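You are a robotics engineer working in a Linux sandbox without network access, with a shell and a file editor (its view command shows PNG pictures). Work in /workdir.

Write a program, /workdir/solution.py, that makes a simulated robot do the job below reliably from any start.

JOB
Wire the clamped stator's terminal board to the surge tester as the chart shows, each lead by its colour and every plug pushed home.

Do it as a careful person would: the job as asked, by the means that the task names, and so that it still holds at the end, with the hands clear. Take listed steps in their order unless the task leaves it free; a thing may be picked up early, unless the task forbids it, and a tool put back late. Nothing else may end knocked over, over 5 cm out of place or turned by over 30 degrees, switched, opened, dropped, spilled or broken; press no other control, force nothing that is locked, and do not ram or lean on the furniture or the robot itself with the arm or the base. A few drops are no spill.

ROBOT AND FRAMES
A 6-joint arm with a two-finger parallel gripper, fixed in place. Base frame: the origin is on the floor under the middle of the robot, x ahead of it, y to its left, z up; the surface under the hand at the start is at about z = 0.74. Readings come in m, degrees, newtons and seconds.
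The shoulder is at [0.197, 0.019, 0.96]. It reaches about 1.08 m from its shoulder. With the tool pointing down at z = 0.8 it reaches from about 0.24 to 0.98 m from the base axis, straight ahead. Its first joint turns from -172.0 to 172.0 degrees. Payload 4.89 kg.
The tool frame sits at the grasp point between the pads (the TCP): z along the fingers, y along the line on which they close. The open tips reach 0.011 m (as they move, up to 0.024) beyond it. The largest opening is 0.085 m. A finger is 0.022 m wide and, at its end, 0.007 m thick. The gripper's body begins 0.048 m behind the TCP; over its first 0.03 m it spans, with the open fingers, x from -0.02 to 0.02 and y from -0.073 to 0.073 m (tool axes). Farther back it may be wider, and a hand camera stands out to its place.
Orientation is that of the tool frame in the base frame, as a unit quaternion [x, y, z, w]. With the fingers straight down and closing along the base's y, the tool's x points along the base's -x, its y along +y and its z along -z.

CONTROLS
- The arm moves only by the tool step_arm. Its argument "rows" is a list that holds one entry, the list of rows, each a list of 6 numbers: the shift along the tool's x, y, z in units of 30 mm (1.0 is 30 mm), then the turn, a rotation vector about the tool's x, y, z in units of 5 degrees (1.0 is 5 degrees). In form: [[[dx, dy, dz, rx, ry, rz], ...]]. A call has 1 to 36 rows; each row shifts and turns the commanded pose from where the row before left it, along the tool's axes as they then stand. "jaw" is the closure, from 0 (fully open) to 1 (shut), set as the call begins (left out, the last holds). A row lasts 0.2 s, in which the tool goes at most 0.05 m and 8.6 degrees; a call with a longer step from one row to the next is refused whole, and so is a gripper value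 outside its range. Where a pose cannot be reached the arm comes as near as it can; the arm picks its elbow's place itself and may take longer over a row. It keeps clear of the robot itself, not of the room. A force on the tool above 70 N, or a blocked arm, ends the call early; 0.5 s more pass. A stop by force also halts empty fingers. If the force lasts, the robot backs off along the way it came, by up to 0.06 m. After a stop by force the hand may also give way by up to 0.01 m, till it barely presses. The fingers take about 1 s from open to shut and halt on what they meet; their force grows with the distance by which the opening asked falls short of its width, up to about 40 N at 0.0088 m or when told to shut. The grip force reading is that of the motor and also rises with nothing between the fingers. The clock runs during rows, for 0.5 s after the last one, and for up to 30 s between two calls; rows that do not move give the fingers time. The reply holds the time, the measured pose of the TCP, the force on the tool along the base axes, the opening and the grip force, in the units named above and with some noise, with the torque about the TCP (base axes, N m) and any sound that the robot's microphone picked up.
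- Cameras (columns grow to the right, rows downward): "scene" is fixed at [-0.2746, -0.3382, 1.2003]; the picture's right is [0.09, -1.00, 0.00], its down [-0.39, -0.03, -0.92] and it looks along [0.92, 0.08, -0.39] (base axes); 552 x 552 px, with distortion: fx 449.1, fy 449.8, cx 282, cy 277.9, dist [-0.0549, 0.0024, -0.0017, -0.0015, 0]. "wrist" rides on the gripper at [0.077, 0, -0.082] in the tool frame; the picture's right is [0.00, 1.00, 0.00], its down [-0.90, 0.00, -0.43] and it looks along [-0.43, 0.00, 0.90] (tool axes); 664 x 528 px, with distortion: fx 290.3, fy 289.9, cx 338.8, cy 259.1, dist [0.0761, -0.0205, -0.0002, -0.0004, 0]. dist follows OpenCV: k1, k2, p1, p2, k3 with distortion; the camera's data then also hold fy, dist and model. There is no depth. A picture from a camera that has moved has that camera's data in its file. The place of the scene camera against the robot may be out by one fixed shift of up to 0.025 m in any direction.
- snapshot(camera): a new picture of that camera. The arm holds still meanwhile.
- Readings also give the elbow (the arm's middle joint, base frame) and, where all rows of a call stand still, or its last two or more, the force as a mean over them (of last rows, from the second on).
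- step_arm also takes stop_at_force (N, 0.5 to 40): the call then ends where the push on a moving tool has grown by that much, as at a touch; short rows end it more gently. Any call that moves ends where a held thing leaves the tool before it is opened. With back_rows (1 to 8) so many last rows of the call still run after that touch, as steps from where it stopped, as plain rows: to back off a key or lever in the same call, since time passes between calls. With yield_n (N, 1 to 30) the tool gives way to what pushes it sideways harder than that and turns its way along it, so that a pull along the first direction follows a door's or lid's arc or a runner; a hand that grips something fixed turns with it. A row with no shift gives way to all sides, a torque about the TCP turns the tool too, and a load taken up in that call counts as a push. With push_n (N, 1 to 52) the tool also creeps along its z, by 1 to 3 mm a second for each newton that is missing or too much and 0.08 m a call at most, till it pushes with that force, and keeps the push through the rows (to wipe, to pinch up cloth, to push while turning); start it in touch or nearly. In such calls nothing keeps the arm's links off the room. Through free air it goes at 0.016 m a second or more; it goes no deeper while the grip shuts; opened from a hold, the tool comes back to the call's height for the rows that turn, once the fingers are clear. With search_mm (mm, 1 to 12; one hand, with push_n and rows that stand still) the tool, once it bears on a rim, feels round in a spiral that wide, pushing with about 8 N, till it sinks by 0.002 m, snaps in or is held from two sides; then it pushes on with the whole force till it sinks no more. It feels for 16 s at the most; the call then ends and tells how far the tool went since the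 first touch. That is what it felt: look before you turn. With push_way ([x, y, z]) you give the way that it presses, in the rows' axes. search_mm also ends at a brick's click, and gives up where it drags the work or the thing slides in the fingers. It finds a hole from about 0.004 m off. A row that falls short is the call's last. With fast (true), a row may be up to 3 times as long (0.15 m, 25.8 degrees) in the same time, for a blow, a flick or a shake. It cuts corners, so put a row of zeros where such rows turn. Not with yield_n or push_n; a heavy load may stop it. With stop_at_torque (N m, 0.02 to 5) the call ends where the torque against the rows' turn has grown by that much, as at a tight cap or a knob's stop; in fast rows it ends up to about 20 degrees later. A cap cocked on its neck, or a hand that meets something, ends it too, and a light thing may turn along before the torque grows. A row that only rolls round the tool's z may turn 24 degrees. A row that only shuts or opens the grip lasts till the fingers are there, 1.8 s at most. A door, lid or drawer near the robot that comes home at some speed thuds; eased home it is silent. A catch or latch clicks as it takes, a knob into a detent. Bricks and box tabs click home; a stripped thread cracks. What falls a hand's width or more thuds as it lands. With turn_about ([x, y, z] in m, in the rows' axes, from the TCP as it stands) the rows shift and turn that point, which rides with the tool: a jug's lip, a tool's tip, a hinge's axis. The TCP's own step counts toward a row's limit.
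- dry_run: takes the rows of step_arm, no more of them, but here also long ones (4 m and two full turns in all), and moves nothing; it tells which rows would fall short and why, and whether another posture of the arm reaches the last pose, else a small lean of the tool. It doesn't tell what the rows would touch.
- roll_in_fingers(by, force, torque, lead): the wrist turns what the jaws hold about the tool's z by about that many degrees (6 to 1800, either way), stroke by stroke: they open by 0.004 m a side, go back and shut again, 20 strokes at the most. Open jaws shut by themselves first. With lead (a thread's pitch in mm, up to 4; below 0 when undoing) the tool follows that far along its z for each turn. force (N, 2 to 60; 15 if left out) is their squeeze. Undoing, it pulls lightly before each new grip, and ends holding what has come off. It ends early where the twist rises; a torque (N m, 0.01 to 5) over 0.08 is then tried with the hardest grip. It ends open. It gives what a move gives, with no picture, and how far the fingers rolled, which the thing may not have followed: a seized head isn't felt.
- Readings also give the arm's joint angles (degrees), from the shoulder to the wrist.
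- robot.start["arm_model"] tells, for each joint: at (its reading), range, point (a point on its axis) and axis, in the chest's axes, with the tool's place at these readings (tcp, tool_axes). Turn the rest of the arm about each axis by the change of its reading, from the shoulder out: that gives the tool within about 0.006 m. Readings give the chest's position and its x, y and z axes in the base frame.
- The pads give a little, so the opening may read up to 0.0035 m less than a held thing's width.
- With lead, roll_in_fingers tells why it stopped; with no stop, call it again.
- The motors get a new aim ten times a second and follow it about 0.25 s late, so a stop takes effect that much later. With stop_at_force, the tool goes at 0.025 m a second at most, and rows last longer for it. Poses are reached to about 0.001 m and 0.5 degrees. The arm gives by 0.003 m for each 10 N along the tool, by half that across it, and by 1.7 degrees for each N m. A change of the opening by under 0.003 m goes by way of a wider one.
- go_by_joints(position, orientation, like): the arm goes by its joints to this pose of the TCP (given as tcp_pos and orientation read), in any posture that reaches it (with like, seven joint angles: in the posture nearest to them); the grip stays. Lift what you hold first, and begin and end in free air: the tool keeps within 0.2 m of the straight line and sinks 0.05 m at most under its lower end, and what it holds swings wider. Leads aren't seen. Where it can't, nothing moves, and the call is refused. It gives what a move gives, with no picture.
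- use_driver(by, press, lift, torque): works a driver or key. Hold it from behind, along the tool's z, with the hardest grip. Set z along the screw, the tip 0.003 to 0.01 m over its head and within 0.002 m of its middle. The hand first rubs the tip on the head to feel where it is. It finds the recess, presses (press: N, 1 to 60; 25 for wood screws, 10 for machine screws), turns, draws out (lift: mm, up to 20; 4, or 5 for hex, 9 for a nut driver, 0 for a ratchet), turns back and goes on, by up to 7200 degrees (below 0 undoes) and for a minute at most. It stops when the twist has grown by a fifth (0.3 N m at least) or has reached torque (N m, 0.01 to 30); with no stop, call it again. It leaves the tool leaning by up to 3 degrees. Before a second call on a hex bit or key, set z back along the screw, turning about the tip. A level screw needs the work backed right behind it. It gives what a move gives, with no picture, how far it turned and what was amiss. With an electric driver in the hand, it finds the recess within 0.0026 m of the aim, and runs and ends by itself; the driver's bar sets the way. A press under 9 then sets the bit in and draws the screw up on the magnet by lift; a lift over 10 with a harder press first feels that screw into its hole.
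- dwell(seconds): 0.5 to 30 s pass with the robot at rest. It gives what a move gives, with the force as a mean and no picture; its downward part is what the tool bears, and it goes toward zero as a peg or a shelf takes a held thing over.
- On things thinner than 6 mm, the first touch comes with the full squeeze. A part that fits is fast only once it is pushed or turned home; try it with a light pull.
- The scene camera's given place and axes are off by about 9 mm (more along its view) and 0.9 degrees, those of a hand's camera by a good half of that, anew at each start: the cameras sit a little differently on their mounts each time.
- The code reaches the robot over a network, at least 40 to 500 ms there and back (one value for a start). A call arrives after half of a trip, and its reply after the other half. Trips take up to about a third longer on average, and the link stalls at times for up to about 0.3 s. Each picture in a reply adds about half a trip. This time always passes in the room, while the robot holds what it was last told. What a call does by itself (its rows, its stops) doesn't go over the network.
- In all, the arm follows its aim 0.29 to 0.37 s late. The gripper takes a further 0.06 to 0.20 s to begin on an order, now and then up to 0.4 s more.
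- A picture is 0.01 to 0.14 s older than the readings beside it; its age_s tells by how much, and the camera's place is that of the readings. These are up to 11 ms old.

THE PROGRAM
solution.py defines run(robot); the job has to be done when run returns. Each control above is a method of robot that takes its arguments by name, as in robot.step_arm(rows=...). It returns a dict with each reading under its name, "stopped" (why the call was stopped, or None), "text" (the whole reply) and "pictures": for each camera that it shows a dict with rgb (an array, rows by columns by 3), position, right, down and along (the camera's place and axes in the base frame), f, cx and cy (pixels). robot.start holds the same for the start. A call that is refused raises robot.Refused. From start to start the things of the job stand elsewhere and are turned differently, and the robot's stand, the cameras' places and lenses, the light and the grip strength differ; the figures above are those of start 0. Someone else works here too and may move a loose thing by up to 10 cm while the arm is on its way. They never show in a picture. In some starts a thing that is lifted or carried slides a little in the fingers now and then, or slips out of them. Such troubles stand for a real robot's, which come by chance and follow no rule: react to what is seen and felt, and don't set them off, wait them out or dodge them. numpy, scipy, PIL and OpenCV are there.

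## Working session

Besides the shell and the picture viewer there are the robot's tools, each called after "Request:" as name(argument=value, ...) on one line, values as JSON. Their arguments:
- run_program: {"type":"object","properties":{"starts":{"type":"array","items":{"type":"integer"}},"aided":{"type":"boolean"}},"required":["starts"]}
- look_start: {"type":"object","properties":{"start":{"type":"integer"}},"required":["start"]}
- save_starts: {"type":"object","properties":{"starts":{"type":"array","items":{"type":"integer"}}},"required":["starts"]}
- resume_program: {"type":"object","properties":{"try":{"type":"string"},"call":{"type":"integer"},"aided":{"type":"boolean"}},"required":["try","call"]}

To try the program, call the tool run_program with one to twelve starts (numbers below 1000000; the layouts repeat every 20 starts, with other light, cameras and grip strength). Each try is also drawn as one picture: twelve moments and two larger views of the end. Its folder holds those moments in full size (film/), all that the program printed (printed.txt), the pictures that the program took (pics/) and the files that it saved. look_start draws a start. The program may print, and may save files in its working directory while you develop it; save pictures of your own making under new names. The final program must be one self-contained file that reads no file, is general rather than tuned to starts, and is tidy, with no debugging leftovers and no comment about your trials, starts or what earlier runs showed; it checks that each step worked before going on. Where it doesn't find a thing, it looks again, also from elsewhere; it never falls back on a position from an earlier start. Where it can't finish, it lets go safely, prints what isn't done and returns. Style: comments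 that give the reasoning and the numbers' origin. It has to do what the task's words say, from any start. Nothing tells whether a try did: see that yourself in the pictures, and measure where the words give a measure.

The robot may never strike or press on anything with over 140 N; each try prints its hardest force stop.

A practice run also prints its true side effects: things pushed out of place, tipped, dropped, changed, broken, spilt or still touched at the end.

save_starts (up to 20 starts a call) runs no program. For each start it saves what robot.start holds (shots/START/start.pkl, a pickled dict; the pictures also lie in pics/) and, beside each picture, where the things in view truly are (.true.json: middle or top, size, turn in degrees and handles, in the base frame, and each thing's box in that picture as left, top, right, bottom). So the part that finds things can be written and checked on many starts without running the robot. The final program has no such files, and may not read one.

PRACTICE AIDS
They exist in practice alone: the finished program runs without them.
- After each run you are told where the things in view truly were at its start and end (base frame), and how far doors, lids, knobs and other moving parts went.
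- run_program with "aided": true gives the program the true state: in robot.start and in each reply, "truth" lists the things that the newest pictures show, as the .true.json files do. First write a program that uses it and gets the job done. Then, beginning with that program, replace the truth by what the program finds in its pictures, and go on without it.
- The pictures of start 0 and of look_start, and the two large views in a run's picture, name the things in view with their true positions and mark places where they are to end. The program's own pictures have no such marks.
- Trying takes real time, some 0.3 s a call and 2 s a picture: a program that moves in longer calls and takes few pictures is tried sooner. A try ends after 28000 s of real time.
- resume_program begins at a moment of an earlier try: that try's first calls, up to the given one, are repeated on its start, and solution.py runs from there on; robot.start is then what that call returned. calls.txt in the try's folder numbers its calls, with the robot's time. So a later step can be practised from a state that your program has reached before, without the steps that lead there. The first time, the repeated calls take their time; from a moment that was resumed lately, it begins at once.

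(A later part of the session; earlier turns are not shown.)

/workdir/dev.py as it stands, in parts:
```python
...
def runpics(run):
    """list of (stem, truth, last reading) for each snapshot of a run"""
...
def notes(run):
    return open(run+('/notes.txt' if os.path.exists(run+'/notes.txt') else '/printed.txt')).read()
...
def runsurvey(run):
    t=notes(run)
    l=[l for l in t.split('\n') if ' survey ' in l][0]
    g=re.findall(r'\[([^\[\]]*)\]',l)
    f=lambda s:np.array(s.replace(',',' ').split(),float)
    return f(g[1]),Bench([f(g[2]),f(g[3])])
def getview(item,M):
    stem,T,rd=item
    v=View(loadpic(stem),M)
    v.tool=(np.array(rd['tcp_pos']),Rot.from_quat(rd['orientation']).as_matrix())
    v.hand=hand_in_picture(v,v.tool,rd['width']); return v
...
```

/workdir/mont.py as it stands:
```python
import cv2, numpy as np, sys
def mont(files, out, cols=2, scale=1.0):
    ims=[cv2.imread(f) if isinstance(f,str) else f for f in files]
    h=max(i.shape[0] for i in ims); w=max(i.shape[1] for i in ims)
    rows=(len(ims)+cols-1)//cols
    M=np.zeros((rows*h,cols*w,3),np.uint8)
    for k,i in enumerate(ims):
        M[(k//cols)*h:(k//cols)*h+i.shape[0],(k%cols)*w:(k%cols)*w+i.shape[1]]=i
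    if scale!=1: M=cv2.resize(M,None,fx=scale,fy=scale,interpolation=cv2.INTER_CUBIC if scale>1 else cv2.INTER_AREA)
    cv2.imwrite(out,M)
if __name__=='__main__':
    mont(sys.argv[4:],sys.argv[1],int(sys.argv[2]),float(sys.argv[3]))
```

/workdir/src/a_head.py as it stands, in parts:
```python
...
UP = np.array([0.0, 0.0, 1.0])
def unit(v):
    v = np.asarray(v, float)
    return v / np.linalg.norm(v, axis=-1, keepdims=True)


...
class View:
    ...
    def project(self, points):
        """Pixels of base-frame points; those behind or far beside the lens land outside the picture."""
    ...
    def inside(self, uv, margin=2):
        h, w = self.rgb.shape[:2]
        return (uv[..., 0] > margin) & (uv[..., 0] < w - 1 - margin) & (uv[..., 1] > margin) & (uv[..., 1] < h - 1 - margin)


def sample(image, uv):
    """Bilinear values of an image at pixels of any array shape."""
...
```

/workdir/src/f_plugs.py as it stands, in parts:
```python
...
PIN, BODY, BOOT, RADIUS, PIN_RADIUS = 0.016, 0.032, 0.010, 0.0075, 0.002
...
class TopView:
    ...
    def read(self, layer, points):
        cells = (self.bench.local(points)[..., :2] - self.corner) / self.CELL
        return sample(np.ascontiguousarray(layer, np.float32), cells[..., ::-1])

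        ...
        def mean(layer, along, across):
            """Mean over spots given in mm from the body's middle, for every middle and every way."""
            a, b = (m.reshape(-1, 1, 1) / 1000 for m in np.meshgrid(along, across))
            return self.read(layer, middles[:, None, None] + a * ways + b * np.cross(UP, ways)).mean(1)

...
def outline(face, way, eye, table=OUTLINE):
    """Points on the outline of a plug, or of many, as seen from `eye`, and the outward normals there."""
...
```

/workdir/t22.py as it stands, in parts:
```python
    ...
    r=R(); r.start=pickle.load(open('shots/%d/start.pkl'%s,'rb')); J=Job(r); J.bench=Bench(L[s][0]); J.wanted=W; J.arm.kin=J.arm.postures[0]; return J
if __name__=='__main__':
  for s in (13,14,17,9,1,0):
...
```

Request:
run_program(starts=[47,78,100,101,102,103,104,105,106,107,108,109], aided=true)

```text
start 47: the program ran to its end; ended at 56 s after 20 calls; force stops 0; side effects: none; picture: runs/022_start47/film.png
truly, at the start (base frame, m): red test lead middle [0.767, 0.117, 0.743]; red plug middle [0.893, 0.057, 0.747], turned -123.0 degrees; red plug middle [0.872, 0.025, 0.747], turned -123.0 degrees; yellow test lead middle [0.37, -0.302, 0.743]; yellow plug middle [0.504, -0.34, 0.747], turned -113.0 degrees; yellow plug middle [0.489, -0.375, 0.747], turned -113.0 degrees; blue test lead middle [0.782, 0.005, 0.743]; blue plug middle [0.894, -0.08, 0.747], turned -135.0 degrees; blue plug middle [0.867, -0.107, 0.747], turned -135.0 degrees; black test lead middle [0.262, -0.416, 0.743]; black plug middle [0.384, -0.486, 0.747], turned -128.0 degrees; black plug middle [0.36, -0.517, 0.747], turned -128.0 degrees; white test lead middle [0.99, 0.117, 0.743]; white plug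 middle [1.081, 0.01, 0.747], turned -148.0 degrees; white plug middle [1.049, -0.01, 0.747], turned -148.0 degrees; green test lead middle [0.344, -0.376, 0.743]
truly, at the end (base frame, m): red test lead middle [0.767, 0.117, 0.743]; red plug middle [0.893, 0.057, 0.747], turned -123.0 degrees; red plug middle [0.872, 0.025, 0.747], turned -123.0 degrees; yellow test lead middle [0.37, -0.302, 0.743]; yellow plug middle [0.504, -0.34, 0.747], turned -113.0 degrees; yellow plug middle [0.489, -0.375, 0.747], turned -113.0 degrees; blue test lead middle [0.782, 0.005, 0.743]; blue plug middle [0.894, -0.08, 0.747], turned -135.0 degrees; blue plug middle [0.867, -0.107, 0.747], turned -135.0 degrees; black test lead middle [0.262, -0.416, 0.743]; black plug middle [0.384, -0.486, 0.747], turned -128.0 degrees; black plug middle [0.36, -0.517, 0.747], turned -128.0 degrees; white test lead middle [0.99, 0.117, 0.743]; white plug middle [1.081, 0.01, 0.747], turned -148.0 degrees; white plug middle [1.049, -0.01, 0.747], turned -148.0 degrees; green test lead middle [0.344, -0.376, 0.743]

start 78: the program ran to its end; ended at 45 s after 16 calls; force stops 0; side effects: none; picture: runs/022_start78/film.png
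truly, at the start (base frame, m): red test lead middle [0.721, 0.154, 0.744]; red plug middle [0.768, 0.021, 0.747], turned -165.0 degrees; red plug middle [0.712, 0.013, 0.748], turned -178.0 degrees; yellow test lead middle [0.344, -0.256, 0.754]; yellow plug middle [0.418, -0.369, 0.747], turned 36.0 degrees; yellow plug middle [0.387, -0.389, 0.747], turned 19.0 degrees; blue test lead middle [0.697, 0.058, 0.743]; blue plug middle [0.772, -0.061, 0.747], turned -157.0 degrees; blue plug middle [0.737, -0.076, 0.747], turned -157.0 degrees; black test lead middle [0.184, -0.436, 0.743]; black plug middle [0.276, -0.542, 0.747], turned -147.0 degrees; black plug middle [0.244, -0.563, 0.747], turned -147.0 degrees; white test lead middle [0.777, 0.179, 0.744]; white plug middle [0.887, 0.097, 0.747], turned -136.0 degrees; white plug middle [0.866, 0.068, 0.747], turned -138.0 degrees; green test lead middle [0.235, -0.29, 0.743]
truly, at the end (base frame, m): red test lead middle [0.721, 0.154, 0.744]; red plug middle [0.768, 0.021, 0.747], turned -165.0 degrees; red plug middle [0.712, 0.013, 0.748], turned -178.0 degrees; yellow test lead middle [0.344, -0.256, 0.754]; yellow plug middle [0.418, -0.369, 0.747], turned 36.0 degrees; yellow plug middle [0.387, -0.389, 0.747], turned 19.0 degrees; blue test lead middle [0.697, 0.058, 0.743]; blue plug middle [0.772, -0.061, 0.747], turned -157.0 degrees; blue plug middle [0.737, -0.076, 0.747], turned -157.0 degrees; black test lead middle [0.184, -0.436, 0.743]; black plug middle [0.276, -0.542, 0.747], turned -147.0 degrees; black plug middle [0.244, -0.563, 0.747], turned -147.0 degrees; white test lead middle [0.777, 0.179, 0.744]; white plug middle [0.887, 0.097, 0.747], turned -136.0 degrees; white plug middle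 [0.866, 0.068, 0.747], turned -138.0 degrees; green test lead middle [0.235, -0.29, 0.743]

start 100: the program ran to its end; ended at 44 s after 16 calls; force stops 0; side effects: none; picture: runs/022_start100/film.png
truly, at the start (base frame, m): red test lead middle [0.843, -0.057, 0.743]; red plug middle [0.945, -0.153, 0.747], turned -141.0 degrees; red plug middle [0.915, -0.177, 0.747], turned -141.0 degrees; yellow test lead middle [0.428, -0.403, 0.743]; yellow plug middle [0.515, -0.515, 0.747], turned -155.0 degrees; yellow plug middle [0.48, -0.531, 0.747], turned -155.0 degrees; blue test lead middle [0.74, 0.011, 0.743]; blue plug middle [0.798, -0.117, 0.747], turned -164.0 degrees; blue plug middle [0.761, -0.128, 0.747], turned -164.0 degrees; black test lead middle [0.409, -0.513, 0.745]; black plug middle [0.493, -0.624, 0.747], turned -154.0 degrees; black plug middle [0.458, -0.642, 0.747], turned -154.0 degrees; white test lead middle [0.833, 0.153, 0.743]; white plug middle [0.9, 0.029, 0.747], turned -159.0 degrees; white plug middle [0.864, 0.016, 0.747], turned -159.0 degrees; green test lead middle [0.258, -0.487, 0.743]
truly, at the end (base frame, m): red test lead middle [0.843, -0.057, 0.743]; red plug middle [0.945, -0.153, 0.747], turned -141.0 degrees; red plug middle [0.915, -0.177, 0.747], turned -141.0 degrees; yellow test lead middle [0.428, -0.403, 0.743]; yellow plug middle [0.515, -0.515, 0.747], turned -155.0 degrees; yellow plug middle [0.48, -0.531, 0.747], turned -155.0 degrees; blue test lead middle [0.74, 0.011, 0.743]; blue plug middle [0.798, -0.117, 0.747], turned -164.0 degrees; black test lead middle [0.409, -0.513, 0.745]; black plug middle [0.493, -0.624, 0.747], turned -154.0 degrees; black plug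 middle [0.458, -0.642, 0.747], turned -154.0 degrees; white test lead middle [0.833, 0.153, 0.743]; white plug middle [0.9, 0.029, 0.747], turned -159.0 degrees; white plug middle [0.864, 0.016, 0.747], turned -159.0 degrees; green test lead middle [0.258, -0.487, 0.743]; green plug middle [0.394, -0.523, 0.747], turned -113.0 degrees

start 101: the program ran to its end; ended at 49 s after 16 calls; force stops 0; side effects: none; picture: runs/022_start101/film.png
truly, at the start (base frame, m): red test lead middle [0.848, 0.123, 0.743]; red plug middle [0.965, 0.046, 0.747], turned -131.0 degrees; red plug middle [0.94, 0.017, 0.747], turned -131.0 degrees; yellow test lead middle [0.477, -0.312, 0.743]; yellow plug middle [0.595, -0.388, 0.747], turned -131.0 degrees; yellow plug middle [0.57, -0.417, 0.747], turned -131.0 degrees; blue test lead middle [0.874, 0.012, 0.743]; blue plug middle [0.992, -0.064, 0.747], turned -131.0 degrees; blue plug middle [0.967, -0.093, 0.747], turned -131.0 degrees; black test lead middle [0.389, -0.41, 0.746]; black plug middle [0.446, -0.537, 0.748], turned 19.0 degrees; black plug middle [0.398, -0.547, 0.748], turned 2.0 degrees; white test lead middle [1.034, 0.107, 0.743]; white plug middle [1.117, -0.006, 0.747], turned -152.0 degrees; white plug middle [1.083, -0.024, 0.747], turned -152.0 degrees; green test lead middle [0.372, -0.436, 0.747]
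truly, at the end (base frame, m): red test lead middle [0.848, 0.123, 0.743]; red plug middle [0.965, 0.046, 0.747], turned -131.0 degrees; red plug middle [0.94, 0.017, 0.747], turned -131.0 degrees; yellow test lead middle [0.477, -0.312, 0.743]; yellow plug middle [0.595, -0.388, 0.747], turned -131.0 degrees; yellow plug middle [0.57, -0.417, 0.747], turned -131.0 degrees; blue test lead middle [0.874, 0.012, 0.743]; blue plug middle [0.992, -0.064, 0.747], turned -131.0 degrees; blue plug middle [0.967, -0.093, 0.747], turned -131.0 degrees; black test lead middle [0.389, -0.41, 0.746]; black plug middle [0.446, -0.537, 0.748], turned 19.0 degrees; black plug middle [0.398, -0.547, 0.748], turned 2.0 degrees; white test lead middle [1.034, 0.107, 0.743]; white plug middle [1.117, -0.006, 0.747], turned -152.0 degrees; white plug middle [1.083, -0.024, 0.747], turned -152.0 degrees; green test lead middle [0.372, -0.436, 0.747]

start 102: the program ran to its end; ended at 48 s after 18 calls; force stops 0; side effects: none; picture: runs/022_start102/film.png
truly, at the start (base frame, m): red test lead middle [0.492, 0.569, 0.743]; red plug middle [0.632, 0.577, 0.747], turned -94.0 degrees; red plug middle [0.629, 0.539, 0.747], turned -94.0 degrees; yellow test lead middle [0.515, -0.028, 0.745]; yellow plug middle [0.648, 0.022, 0.747], turned -71.0 degrees; yellow plug middle [0.651, -0.016, 0.747], turned -88.0 degrees; blue test lead middle [0.599, 0.474, 0.743]; blue plug middle [0.734, 0.51, 0.747], turned -83.0 degrees; blue plug middle [0.739, 0.472, 0.747], turned -83.0 degrees; black test lead middle [0.67, -0.182, 0.743]; black plug middle [0.796, -0.12, 0.747], turned -71.0 degrees; black plug middle [0.808, -0.156, 0.747], turned -71.0 degrees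; white test lead middle [0.589, 0.621, 0.743]; white plug middle [0.724, 0.6, 0.747], turned -100.0 degrees; white plug middle [0.718, 0.562, 0.747], turned -100.0 degrees; green test lead middle [0.56, -0.008, 0.744]
truly, at the end (base frame, m): red test lead middle [0.492, 0.569, 0.743]; red plug middle [0.632, 0.577, 0.747], turned -94.0 degrees; red plug middle [0.629, 0.539, 0.747], turned -94.0 degrees; yellow test lead middle [0.515, -0.028, 0.745]; yellow plug middle [0.648, 0.022, 0.747], turned -71.0 degrees; yellow plug middle [0.651, -0.016, 0.747], turned -88.0 degrees; blue test lead middle [0.599, 0.474, 0.743]; blue plug middle [0.734, 0.51, 0.747], turned -83.0 degrees; blue plug middle [0.739, 0.472, 0.747], turned -83.0 degrees; black test lead middle [0.67, -0.182, 0.743]; black plug middle [0.796, -0.12, 0.747], turned -71.0 degrees; black plug middle [0.808, -0.156, 0.747], turned -71.0 degrees; white test lead middle [0.589, 0.621, 0.743]; white plug middle [0.724, 0.6, 0.747], turned -100.0 degrees; white plug middle [0.718, 0.562, 0.747], turned -100.0 degrees; green test lead middle [0.56, -0.008, 0.744]

start 103: the program ran to its end; ended at 48 s after 18 calls; force stops 0; side effects: none; picture: runs/022_start103/film.png
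truly, at the start (base frame, m): red test lead middle [0.782, 0.053, 0.743]; red plug middle [0.895, -0.032, 0.747], turned -129.0 degrees; red plug middle [0.869, -0.055, 0.747], turned -137.0 degrees; yellow test lead middle [0.445, -0.423, 0.743]; yellow plug middle [0.538, -0.528, 0.747], turned -131.0 degrees; blue test lead middle [0.811, -0.057, 0.743]; blue plug middle [0.92, -0.145, 0.747], turned -135.0 degrees; blue plug middle [0.892, -0.171, 0.747], turned -137.0 degrees; black test lead middle [0.256, -0.55, 0.743]; black plug middle [0.384, -0.608, 0.747], turned -123.0 degrees; black plug middle [0.363, -0.64, 0.747], turned -122.0 degrees; white test lead middle [0.942, 0.161, 0.743]; white plug middle [1.011, 0.039, 0.747], turned -158.0 degrees; white plug middle [0.975, 0.025, 0.747], turned -158.0 degrees; green test lead middle [0.299, -0.383, 0.743]; green plug middle [0.412, -0.466, 0.747], turned -134.0 degrees
truly, at the end (base frame, m): red test lead middle [0.782, 0.053, 0.743]; red plug middle [0.895, -0.032, 0.747], turned -129.0 degrees; red plug middle [0.869, -0.055, 0.747], turned -137.0 degrees; yellow test lead middle [0.445, -0.423, 0.743]; yellow plug middle [0.563, -0.499, 0.747], turned -131.0 degrees; yellow plug middle [0.538, -0.528, 0.747], turned -131.0 degrees; blue test lead middle [0.811, -0.057, 0.743]; blue plug middle [0.92, -0.145, 0.747], turned -135.0 degrees; blue plug middle [0.892, -0.171, 0.747], turned -137.0 degrees; black test lead middle [0.256, -0.55, 0.743]; black plug middle [0.384, -0.608, 0.747], turned -123.0 degrees; black plug middle [0.363, -0.64, 0.747], turned -122.0 degrees; white test lead middle [0.942, 0.161, 0.743]; white plug middle [1.011, 0.039, 0.747], turned -158.0 degrees; white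 plug middle [0.975, 0.025, 0.747], turned -158.0 degrees; green test lead middle [0.299, -0.383, 0.743]

start 104: the program ran to its end; ended at 49 s after 20 calls; force stops 0; side effects: none; picture: runs/022_start104/film.png
truly, at the start (base frame, m): red test lead middle [0.85, -0.003, 0.743]; red plug middle [0.986, -0.032, 0.747], turned -115.0 degrees; red plug middle [0.976, -0.068, 0.747], turned -109.0 degrees; yellow test lead middle [0.449, -0.299, 0.743]; yellow plug middle [0.549, -0.397, 0.747], turned -142.0 degrees; yellow plug middle [0.519, -0.421, 0.747], turned -142.0 degrees; blue test lead middle [0.825, 0.033, 0.745]; blue plug middle [0.905, -0.082, 0.747], turned -150.0 degrees; blue plug middle [0.871, -0.099, 0.747], turned -152.0 degrees; black test lead middle [0.33, -0.392, 0.743]; black plug middle [0.408, -0.509, 0.747], turned -154.0 degrees; black plug middle [0.373, -0.526, 0.747], turned -154.0 degrees; white test lead middle [0.889, 0.174, 0.743]; white plug middle [1.014, 0.111, 0.747], turned -125.0 degrees; white plug middle [0.992, 0.079, 0.747], turned -125.0 degrees; green test lead middle [0.459, -0.445, 0.743]
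truly, at the end (base frame, m): red test lead middle [0.85, -0.003, 0.743]; red plug middle [0.986, -0.032, 0.747], turned -115.0 degrees; red plug middle [0.976, -0.068, 0.747], turned -109.0 degrees; yellow test lead middle [0.449, -0.299, 0.743]; yellow plug middle [0.549, -0.397, 0.747], turned -142.0 degrees; yellow plug middle [0.519, -0.421, 0.747], turned -142.0 degrees; blue test lead middle [0.825, 0.033, 0.745]; blue plug middle [0.905, -0.082, 0.747], turned -150.0 degrees; blue plug middle [0.871, -0.099, 0.747], turned -152.0 degrees; black test lead middle [0.33, -0.392, 0.743]; black plug middle [0.408, -0.509, 0.747], turned -154.0 degrees; black plug middle [0.373, -0.526, 0.747], turned -154.0 degrees; white test lead middle [0.889, 0.174, 0.743]; white plug middle [1.014, 0.111, 0.747], turned -125.0 degrees; white plug middle [0.992, 0.079, 0.747], turned -125.0 degrees; green test lead middle [0.459, -0.445, 0.743]

start 105: the program ran to its end; ended at 52 s after 18 calls; force stops 0; side effects: none; picture: runs/022_start105/film.png
truly, at the start (base frame, m): red test lead middle [0.901, -0.1, 0.743]; red plug middle [1.029, -0.157, 0.747], turned -122.0 degrees; yellow test lead middle [0.476, -0.365, 0.743]; yellow plug middle [0.568, -0.471, 0.747], turned -147.0 degrees; yellow plug middle [0.536, -0.492, 0.747], turned -147.0 degrees; blue test lead middle [0.75, -0.032, 0.743]; blue plug middle [0.877, -0.089, 0.748], turned -122.0 degrees; blue plug middle [0.858, -0.122, 0.747], turned -122.0 degrees; black test lead middle [0.205, -0.562, 0.743]; black plug middle [0.345, -0.573, 0.747], turned -103.0 degrees; black plug middle [0.337, -0.611, 0.747], turned -102.0 degrees; white test lead middle [0.914, 0.053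, 0.743]; white plug middle [1.013, -0.046, 0.747], turned -143.0 degrees; white plug middle [0.983, -0.069, 0.747], turned -143.0 degrees; green test lead middle [0.33, -0.417, 0.743]; green plug middle [0.44, -0.504, 0.747], turned -136.0 degrees
truly, at the end (base frame, m): red test lead middle [0.901, -0.1, 0.743]; red plug middle [1.029, -0.157, 0.747], turned -122.0 degrees; yellow test lead middle [0.476, -0.365, 0.743]; yellow plug middle [0.568, -0.471, 0.747], turned -147.0 degrees; yellow plug middle [0.536, -0.492, 0.747], turned -147.0 degrees; blue test lead middle [0.75, -0.032, 0.743]; blue plug middle [0.877, -0.089, 0.748], turned -122.0 degrees; blue plug middle [0.858, -0.122, 0.747], turned -122.0 degrees; black test lead middle [0.205, -0.562, 0.743]; black plug middle [0.345, -0.573, 0.747], turned -103.0 degrees; black plug middle [0.337, -0.611, 0.747], turned -102.0 degrees; white test lead middle [0.914, 0.053, 0.743]; white plug middle [1.013, -0.046, 0.747], turned -143.0 degrees; white plug middle [0.983, -0.069, 0.747], turned -143.0 degrees; green test lead middle [0.33, -0.417, 0.743]; green plug middle [0.44, -0.504, 0.747], turned -136.0 degrees

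start 106: the program ran to its end; ended at 46 s after 16 calls; force stops 0; side effects: none; picture: runs/022_start106/film.png
truly, at the start (base frame, m): red test lead middle [0.806, 0.098, 0.743]; red plug middle [0.847, -0.036, 0.747], turned -171.0 degrees; red plug middle [0.809, -0.042, 0.747], turned -171.0 degrees; yellow test lead middle [0.274, -0.368, 0.743]; yellow plug middle [0.405, -0.418, 0.747], turned -119.0 degrees; yellow plug middle [0.387, -0.452, 0.747], turned -119.0 degrees; blue test lead middle [0.657, -0.039, 0.743]; blue plug middle [0.782, -0.102, 0.747], turned -125.0 degrees; blue plug middle [0.76, -0.134, 0.747], turned -125.0 degrees; black test lead middle [0.241, -0.593, 0.743]; black plug middle [0.369, -0.652, 0.747], turned -123.0 degrees; black plug middle [0.348, -0.684, 0.747], turned -123.0 degrees; white test lead middle [0.932, 0.029, 0.743]; white plug middle [0.976, -0.104, 0.747], turned -170.0 degrees; white plug middle [0.938, -0.111, 0.747], turned -170.0 degrees; green test lead middle [0.365, -0.565, 0.743]
truly, at the end (base frame, m): red test lead middle [0.806, 0.098, 0.743]; red plug middle [0.847, -0.036, 0.747], turned -171.0 degrees; red plug middle [0.809, -0.042, 0.747], turned -171.0 degrees; yellow test lead middle [0.274, -0.368, 0.743]; yellow plug middle [0.405, -0.418, 0.747], turned -119.0 degrees; yellow plug middle [0.387, -0.452, 0.747], turned -119.0 degrees; blue test lead middle [0.657, -0.039, 0.743]; blue plug middle [0.782, -0.102, 0.747], turned -125.0 degrees; blue plug middle [0.76, -0.134, 0.747], turned -125.0 degrees; black test lead middle [0.241, -0.593, 0.743]; black plug middle [0.369, -0.652, 0.747], turned -123.0 degrees; black plug middle [0.348, -0.684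, 0.747], turned -123.0 degrees; white test lead middle [0.932, 0.029, 0.743]; white plug middle [0.976, -0.104, 0.747], turned -170.0 degrees; white plug middle [0.938, -0.111, 0.747], turned -170.0 degrees; green test lead middle [0.365, -0.565, 0.743]

start 107: the program ran to its end; ended at 43 s after 16 calls; force stops 0; side effects: none; picture: runs/022_start107/film.png
truly, at the start (base frame, m): red test lead middle [0.767, 0.117, 0.743]; red plug middle [0.893, 0.057, 0.747], turned -123.0 degrees; red plug middle [0.872, 0.025, 0.747], turned -123.0 degrees; yellow test lead middle [0.37, -0.302, 0.743]; yellow plug middle [0.489, -0.375, 0.747], turned -113.0 degrees; blue test lead middle [0.782, 0.005, 0.743]; blue plug middle [0.894, -0.08, 0.747], turned -135.0 degrees; blue plug middle [0.867, -0.107, 0.747], turned -135.0 degrees; black test lead middle [0.262, -0.416, 0.743]; black plug middle [0.384, -0.486, 0.747], turned -128.0 degrees; black plug middle [0.36, -0.517, 0.747], turned -128.0 degrees; white test lead middle [0.99, 0.117, 0.743]; white plug middle [1.081, 0.01, 0.747], turned -148.0 degrees; white plug middle [1.049, -0.01, 0.747], turned -148.0 degrees; green test lead middle [0.344, -0.376, 0.743]
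truly, at the end (base frame, m): red test lead middle [0.767, 0.117, 0.743]; red plug middle [0.893, 0.057, 0.747], turned -123.0 degrees; red plug middle [0.872, 0.025, 0.747], turned -123.0 degrees; yellow test lead middle [0.37, -0.302, 0.743]; yellow plug middle [0.504, -0.34, 0.747], turned -113.0 degrees; yellow plug middle [0.489, -0.375, 0.747], turned -113.0 degrees; blue test lead middle [0.782, 0.005, 0.743]; blue plug middle [0.894, -0.08, 0.747], turned -135.0 degrees; blue plug middle [0.867, -0.107, 0.747], turned -135.0 degrees; black test lead middle [0.262, -0.416, 0.743]; black plug middle [0.384, -0.486, 0.747], turned -128.0 degrees; black plug middle [0.36, -0.517, 0.747], turned -128.0 degrees; white test lead middle [0.99, 0.117, 0.743]; white plug middle [1.081, 0.01, 0.747], turned -148.0 degrees; white plug middle [1.049, -0.01, 0.747], turned -148.0 degrees; green test lead middle [0.344, -0.376, 0.743]

start 108: the program ran to its end; ended at 49 s after 16 calls; force stops 0; side effects: none; picture: runs/022_start108/film.png
truly, at the start (base frame, m): red test lead middle [0.851, -0.001, 0.743]; red plug middle [0.988, -0.031, 0.747], turned -110.0 degrees; red plug middle [0.975, -0.066, 0.747], turned -110.0 degrees; yellow test lead middle [0.41, -0.301, 0.743]; yellow plug middle [0.529, -0.375, 0.747], turned -130.0 degrees; yellow plug middle [0.504, -0.405, 0.747], turned -130.0 degrees; blue test lead middle [0.771, -0.016, 0.744]; blue plug middle [0.893, -0.069, 0.747], turned -108.0 degrees; blue plug middle [0.881, -0.106, 0.747], turned -108.0 degrees; black test lead middle [0.414, -0.426, 0.743]; black plug middle [0.522, -0.516, 0.747], turned -138.0 degrees; black plug middle [0.494, -0.542, 0.747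], turned -138.0 degrees; white test lead middle [0.909, 0.179, 0.743]; white plug middle [1.01, 0.081, 0.747], turned -142.0 degrees; white plug middle [0.98, 0.057, 0.747], turned -142.0 degrees; green test lead middle [0.293, -0.294, 0.743]
truly, at the end (base frame, m): red test lead middle [0.851, -0.001, 0.743]; red plug middle [0.988, -0.031, 0.747], turned -110.0 degrees; red plug middle [0.975, -0.066, 0.747], turned -110.0 degrees; yellow test lead middle [0.41, -0.301, 0.743]; yellow plug middle [0.529, -0.375, 0.747], turned -130.0 degrees; yellow plug middle [0.504, -0.405, 0.747], turned -130.0 degrees; blue test lead middle [0.771, -0.016, 0.744]; blue plug middle [0.893, -0.069, 0.747], turned -108.0 degrees; blue plug middle [0.881, -0.106, 0.747], turned -108.0 degrees; black test lead middle [0.414, -0.426, 0.743]; black plug middle [0.522, -0.516, 0.747], turned -138.0 degrees; black plug middle [0.494, -0.542, 0.747], turned -138.0 degrees; white test lead middle [0.909, 0.179, 0.743]; white plug middle [1.01, 0.081, 0.747], turned -142.0 degrees; white plug middle [0.98, 0.057, 0.747], turned -142.0 degrees; green test lead middle [0.293, -0.294, 0.743]

start 109: the program ran to its end; ended at 44 s after 16 calls; force stops 0; side effects: none; picture: runs/022_start109/film.png
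truly, at the start (base frame, m): red test lead middle [0.684, 0.123, 0.743]; red plug middle [0.734, -0.008, 0.747], turned -167.0 degrees; red plug middle [0.697, -0.016, 0.747], turned -167.0 degrees; yellow test lead middle [0.225, -0.298, 0.743]; yellow plug middle [0.333, -0.387, 0.747], turned -137.0 degrees; yellow plug middle [0.305, -0.413, 0.747], turned -137.0 degrees; blue test lead middle [0.624, -0.029, 0.743]; blue plug middle [0.723, -0.128, 0.747], turned -143.0 degrees; blue plug middle [0.692, -0.151, 0.747], turned -143.0 degrees; black test lead middle [0.072, -0.533, 0.743]; black plug middle [0.212, -0.551, 0.747], turned -105.0 degrees; black plug middle [0.202, -0.588, 0.747], turned -105.0 degrees; white test lead middle [0.825, 0.178, 0.743]; white plug middle [0.873, 0.046, 0.747], turned -168.0 degrees; white plug middle [0.836, 0.038, 0.747], turned -168.0 degrees; green test lead middle [0.122, -0.363, 0.743]
truly, at the end (base frame, m): red test lead middle [0.684, 0.123, 0.743]; red plug middle [0.734, -0.008, 0.747], turned -167.0 degrees; red plug middle [0.697, -0.016, 0.747], turned -167.0 degrees; yellow test lead middle [0.225, -0.298, 0.743]; yellow plug middle [0.333, -0.387, 0.747], turned -137.0 degrees; yellow plug middle [0.305, -0.413, 0.747], turned -137.0 degrees; blue test lead middle [0.624, -0.029, 0.743]; blue plug middle [0.723, -0.128, 0.747], turned -143.0 degrees; blue plug middle [0.692, -0.151, 0.747], turned -143.0 degrees; black test lead middle [0.072, -0.533, 0.743]; black plug middle [0.212, -0.551, 0.747], turned -105.0 degrees; black plug middle [0.202, -0.588, 0.747], turned -105.0 degrees; white test lead middle [0.825, 0.178, 0.743]; white plug middle [0.873, 0.046, 0.747], turned -168.0 degrees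; white plug middle [0.836, 0.038, 0.747], turned -168.0 degrees; green test lead middle [0.122, -0.363, 0.743]
```

```bash
cd /workdir; cat > sv.sh <<'E'
#!/bin/bash
for d in runs/$1_start*; do echo "${d#*start}: $(grep -E 'units|more|no turn|trouble|result' $d/notes.txt | sed 's/\[[^]]*\] //' | tr '\n' '|') $(grep survey $d/notes.txt | awk '{print $5,$6}') charts $(grep -c chart $d/notes.txt) $(cat $d/printed.txt)"; done
E
chmod +x sv.sh; ./sv.sh 022; cat runs/022_start47/calls.txt | head -30
```

```text
100: units 3 2 4|result True 12 [] 0.9091 0.74| 48 0.0797 charts 1 
101: units 1 2 4|result True 12 [] 0.9091 0.7398| 43 0.0916 charts 1 
102: units 1 0 4|units 4 2 4|result True 12 [] 0.9697 0.7404| 44 0.0755 charts 1 
103: units 0 4 3|units 3 2 3|result True 12 [] 1.0 0.7396| 48 0.0488 charts 1 
104: units 2 0 3|units 3 0 3|units 2 2 3|result True 12 [] 0.9697 0.7402| 45 0.1452 charts 1 
105: units 0 2 3|units 2 2 3|result True 12 [] 0.9091 0.7397| 44 0.1027 charts 1 
106: units 4 2 4|result True 12 [] 0.9697 0.7399| 47 0.0707 charts 1 
107: units 2 2 4|result True 12 [] 0.9697 0.7401| 47 0.0847 charts 1 
108: units 2 2 4|result True 12 [] 0.9697 0.74| 48 0.0677 charts 1 
109: units 2 2 3|result True 12 [] 0.9394 0.7401| 48 0.1212 charts 1 
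47: units 0 0 3|units 3 0 3|units 2 2 3|result True 12 [] 0.9697 0.7404| 43 0.0702 charts 1 
78: units 3 2 1|result True 12 [] 0.9394 0.74| 47 0.0897 charts 1 
1 7.4 s step_arm
2 12.3 s go_by_joints
3 14.6 s step_arm
4 14.8 s snapshot
5 18.3 s step_arm
6 18.6 s snapshot
7 22.9 s step_arm
8 23.2 s snapshot
9 26.7 s step_arm
10 27.0 s snapshot
11 30.0 s step_arm
12 30.3 s snapshot
13 33.4 s step_arm
14 33.7 s snapshot
15 38.8 s step_arm
16 39.1 s snapshot
17 42.4 s step_arm
18 42.7 s snapshot
19 55.1 s step_arm
20 55.3 s snapshot
```

```bash
cd /workdir && python3 - <<'E'
from dev import *
P=runpics('runs/021_start42')
ims=[cv2.imread(p[0]+'.png')[:400,80:600] for p in P[-9:]]
mont(ims,'v/a.png',3,1.25)
E
grep view runs/021_start42/notes.txt
```

```text
[406 p75 t1249.6] view 0 0 0.35 [-0.0909  0.0054  0.3117] [-0.1107  0.0015  0.2021]
[408 p76 t1251.9] view 0.093 0 0.8 [-0.1248  0.0972  0.297 ] [-0.1295  0.0923  0.186 ]
[410 p77 t1254.9] view 0.093 -0.6 0.8 [-0.099   0.1668  0.2983] [-0.1053  0.1655  0.1872]
[412 p78 t1259.1] view 0.093 0.6 0.8 [-0.1055  0.025   0.2962] [-0.1068  0.0186  0.1851]
[414 p79 t1262.9] view 0.093 -1.3 0.8 [-0.1095  0.1504  0.2983] [-0.1161  0.1478  0.1875]
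[416 p80 t1266.3] view -0.093 0 0.8 [-0.1269 -0.0883  0.2955] [-0.1308 -0.0927  0.1846]
[418 p81 t1269.3] view -0.093 -0.6 0.8 [-0.0973 -0.0189  0.2977] [-0.1041 -0.0206  0.1866]
[420 p82 t1274.1] view -0.093 0.6 0.8 [-0.1054 -0.159   0.2972] [-0.1059 -0.1648  0.1862]
[422 p83 t1277.3] view -0.093 1.3 0.8 [-0.1033 -0.2568  0.2476] [-0.0843 -0.2331  0.1407]
```

View /workdir/v/a.png

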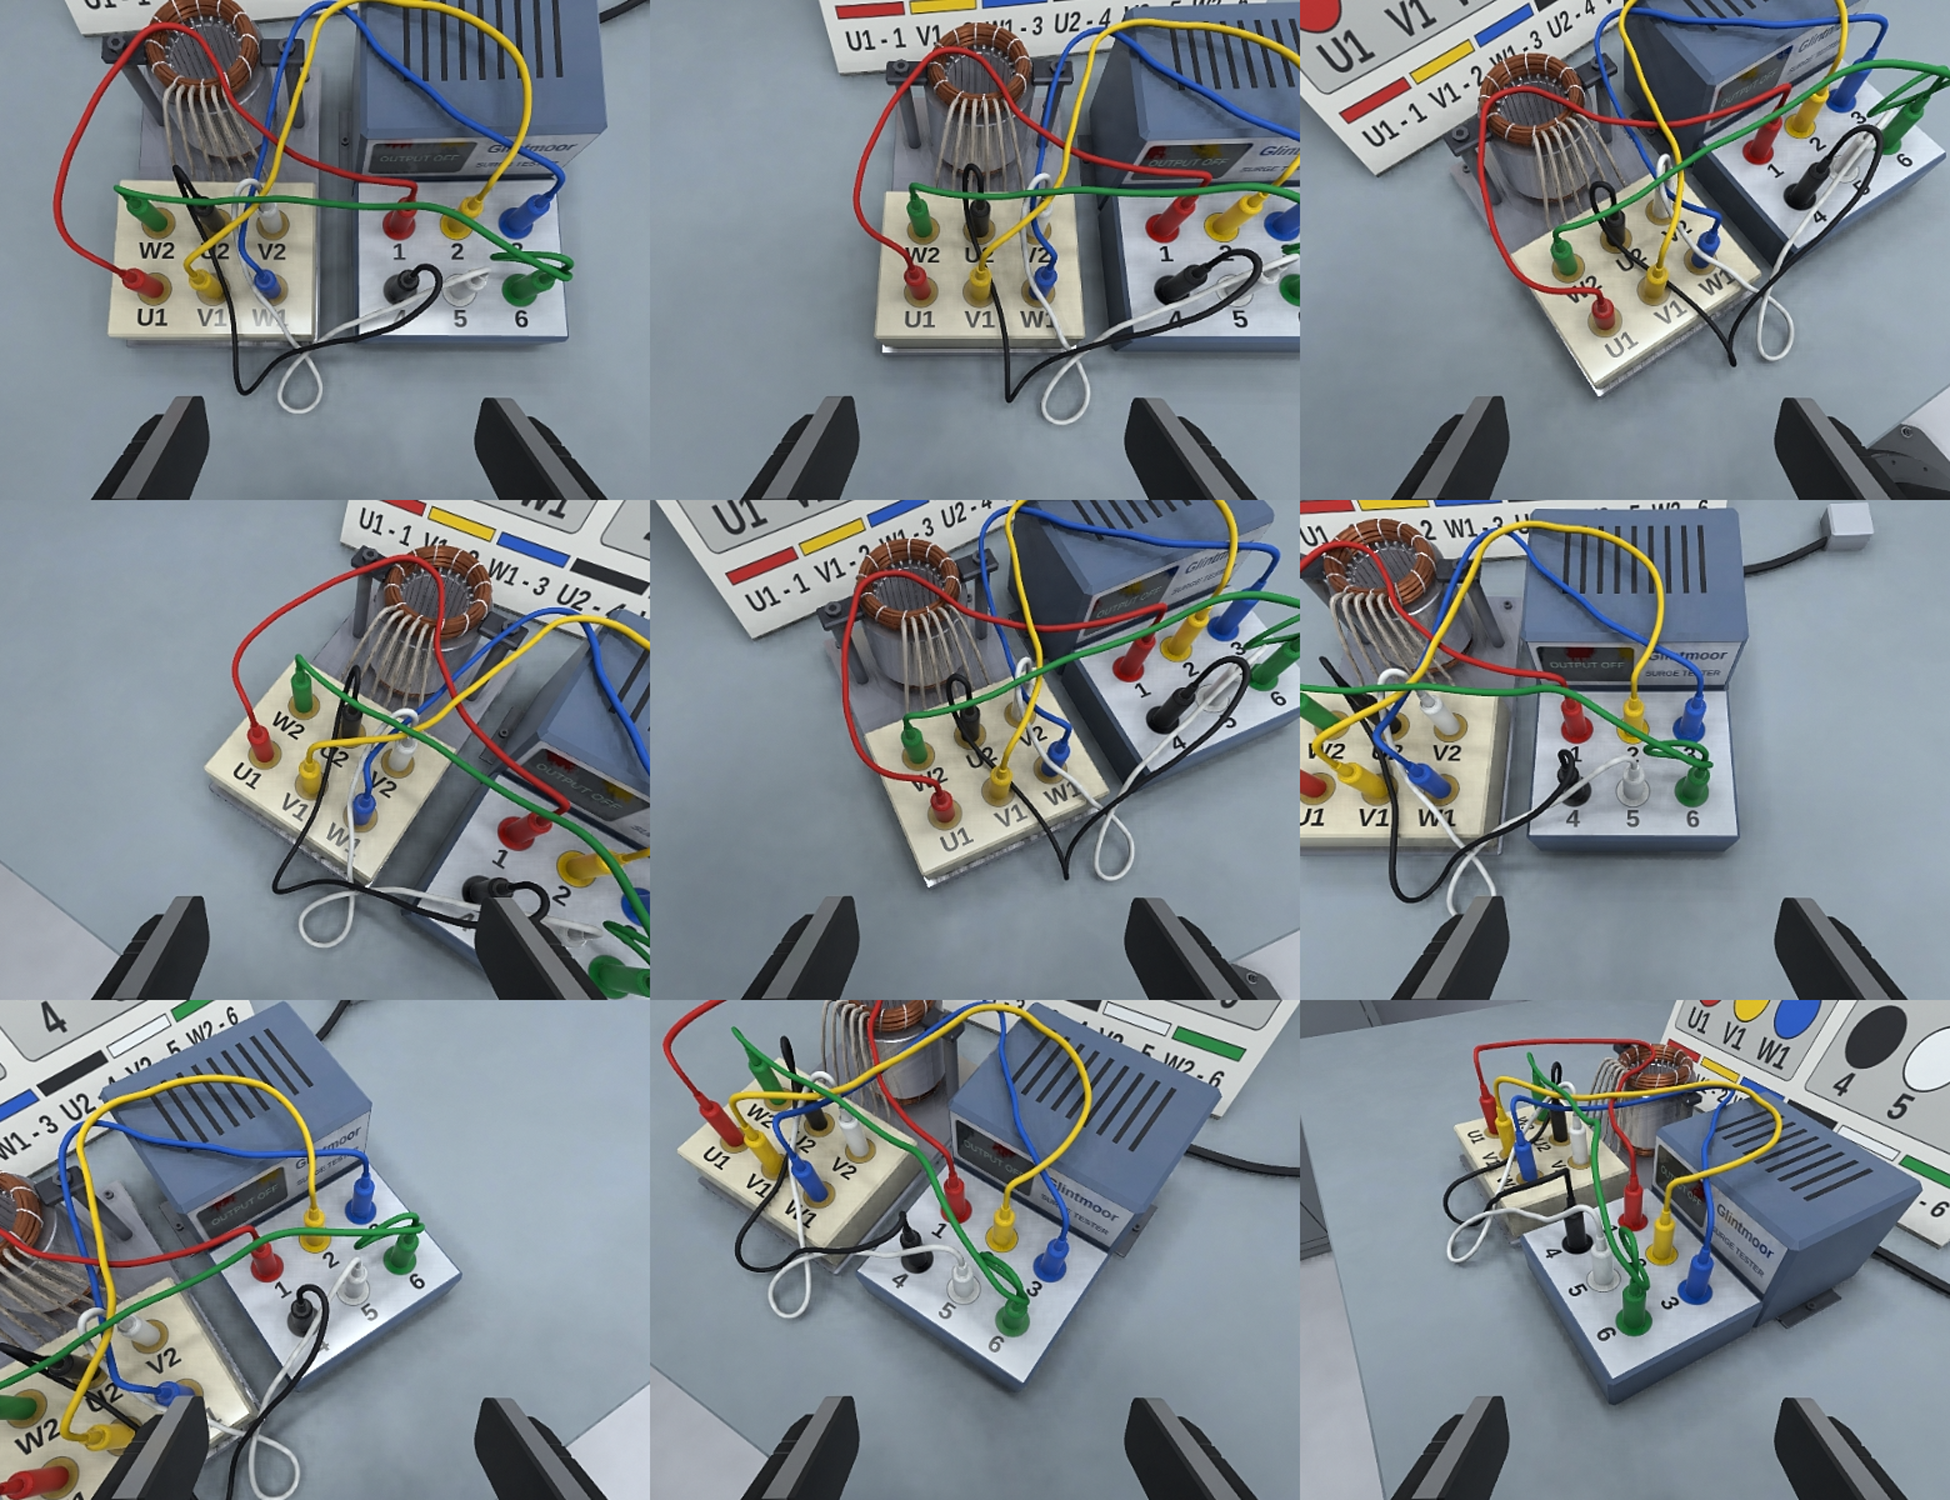

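```bash
cd /workdir && cat > t42.py <<'E'
from dev import *
import pickle
ENDS=np.array([(-0.0016, RADIUS - 0.0016, 0.0016, 1, a) for a in (-50,-30,-10,10,30,50)]
  +[(0.003 - BODY, RADIUS - 0.003, 0.003, -1, a) for a in (-70,-55,-40,40,55,70)])
SIDES=np.array([(-s, RADIUS, 0, 0, a) for s in np.linspace(0.012, BODY - 0.004, 4) for a in (-90, 90)])
def edges(view,faces,table,d=0.0006):
    pts,nor=outline(faces,-UP+0*faces,view.pos,table)
    uv=[view.project(pts+s*nor) for s in (-d,d)]
    a,b=(sample(view.tones,x) for x in uv)
    ok=view.inside(uv[0])&(sample(view.hand,uv[0])==0)
    return np.tanh(np.linalg.norm(b-a,axis=-1)/(np.abs(a+b)+60).sum(-1)/0.07)**0.7, ok
dz=np.arange(-14,14.1,0.5)/1000
def load(s):
    run=f'runs/021_start{s}'; M,b=runsurvey(run); P=runpics(run)
    return b,[getview(p,M) for p in P[-9:]],[getview(p,M) for p in P[:4]]
if __name__=='__main__':
  import matplotlib; matplotlib.use('Agg'); import matplotlib.pyplot as plt
  fig,ax=plt.subplots(3,4,figsize=(18,11))
  for s in (42,43,45,46,48,69,51,55,73,76):
    b,V,E=load(s)
    for k in range(12):
        faces=b.sockets[k]+dz[:,None]*UP
        num=den=0
        for v in V:
            e,ok=edges(v,faces,ENDS); w=np.linalg.norm(np.cross(unit(v.pos-b.sockets[k]),UP))**2*ok.all()
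            num=num+w*e.mean(1); den+=w
        ax.flat[k].plot(dz*1000,num/den); ax.flat[k].grid(True)
  plt.tight_layout(); plt.savefig('v/a.png',dpi=90)
E
python3 t42.py
```

```text
Traceback (most recent call last):
  File "/workdir/t42.py", line 17, in <module>
    import matplotlib; matplotlib.use('Agg'); import matplotlib.pyplot as plt
    ^^^^^^^^^^^^^^^^^
ModuleNotFoundError: No module named 'matplotlib'
```

```bash
cd /workdir && python3 - <<'E'
s=open('t42.py').read()
i=s.index("if __name__")
s=s[:i]+'''
def plot(curves,name='v/a.png',cols=4,lo=0.1,hi=1.0):
    ims=[]
    for k,cs in enumerate(curves):
        im=np.full((300,450,3),255,np.uint8)
        for x in (-10,-5,0,5,10): cv2.line(im,(int(225+x*16),0),(int(225+x*16),300),(200,200,200))
        for y in np.arange(0.2,1,0.2): cv2.line(im,(0,int(300*(hi-y)/(hi-lo))),(450,int(300*(hi-y)/(hi-lo))),(200,200,200))
        for j,c in enumerate(cs):
            col=tuple(int(x) for x in cv2.cvtColor(np.uint8([[[j*17%180,255,200]]]),cv2.COLOR_HSV2BGR)[0,0])
            cv2.polylines(im,[np.c_[225+dz*16000,300*(hi-c)/(hi-lo)].astype(np.int32)],False,col,1,cv2.LINE_AA)
        cv2.putText(im,str(k),(5,20),0,0.7,(0,0,0),2); cv2.rectangle(im,(0,0),(449,299),(0,0,0)); ims.append(im)
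    mont(ims,name,cols,1)
if __name__=='__main__':
  C=[[] for k in range(12)]
  for s in (42,43,45,46,48,69,51,55,73,76):
    b,V,E=load(s)
    for k in range(12):
        faces=b.sockets[k]+dz[:,None]*UP
        num=den=0
        for v in V:
            e,ok=edges(v,faces,ENDS); w=np.linalg.norm(np.cross(unit(v.pos-b.sockets[k]),UP))**2*ok.all()
            num=num+w*e.mean(1); den+=w
        C[k].append(num/den)
  plot(C)
'''
open('t42.py','w').write(s)
E
python3 t42.py
```

```text
(no output)
```

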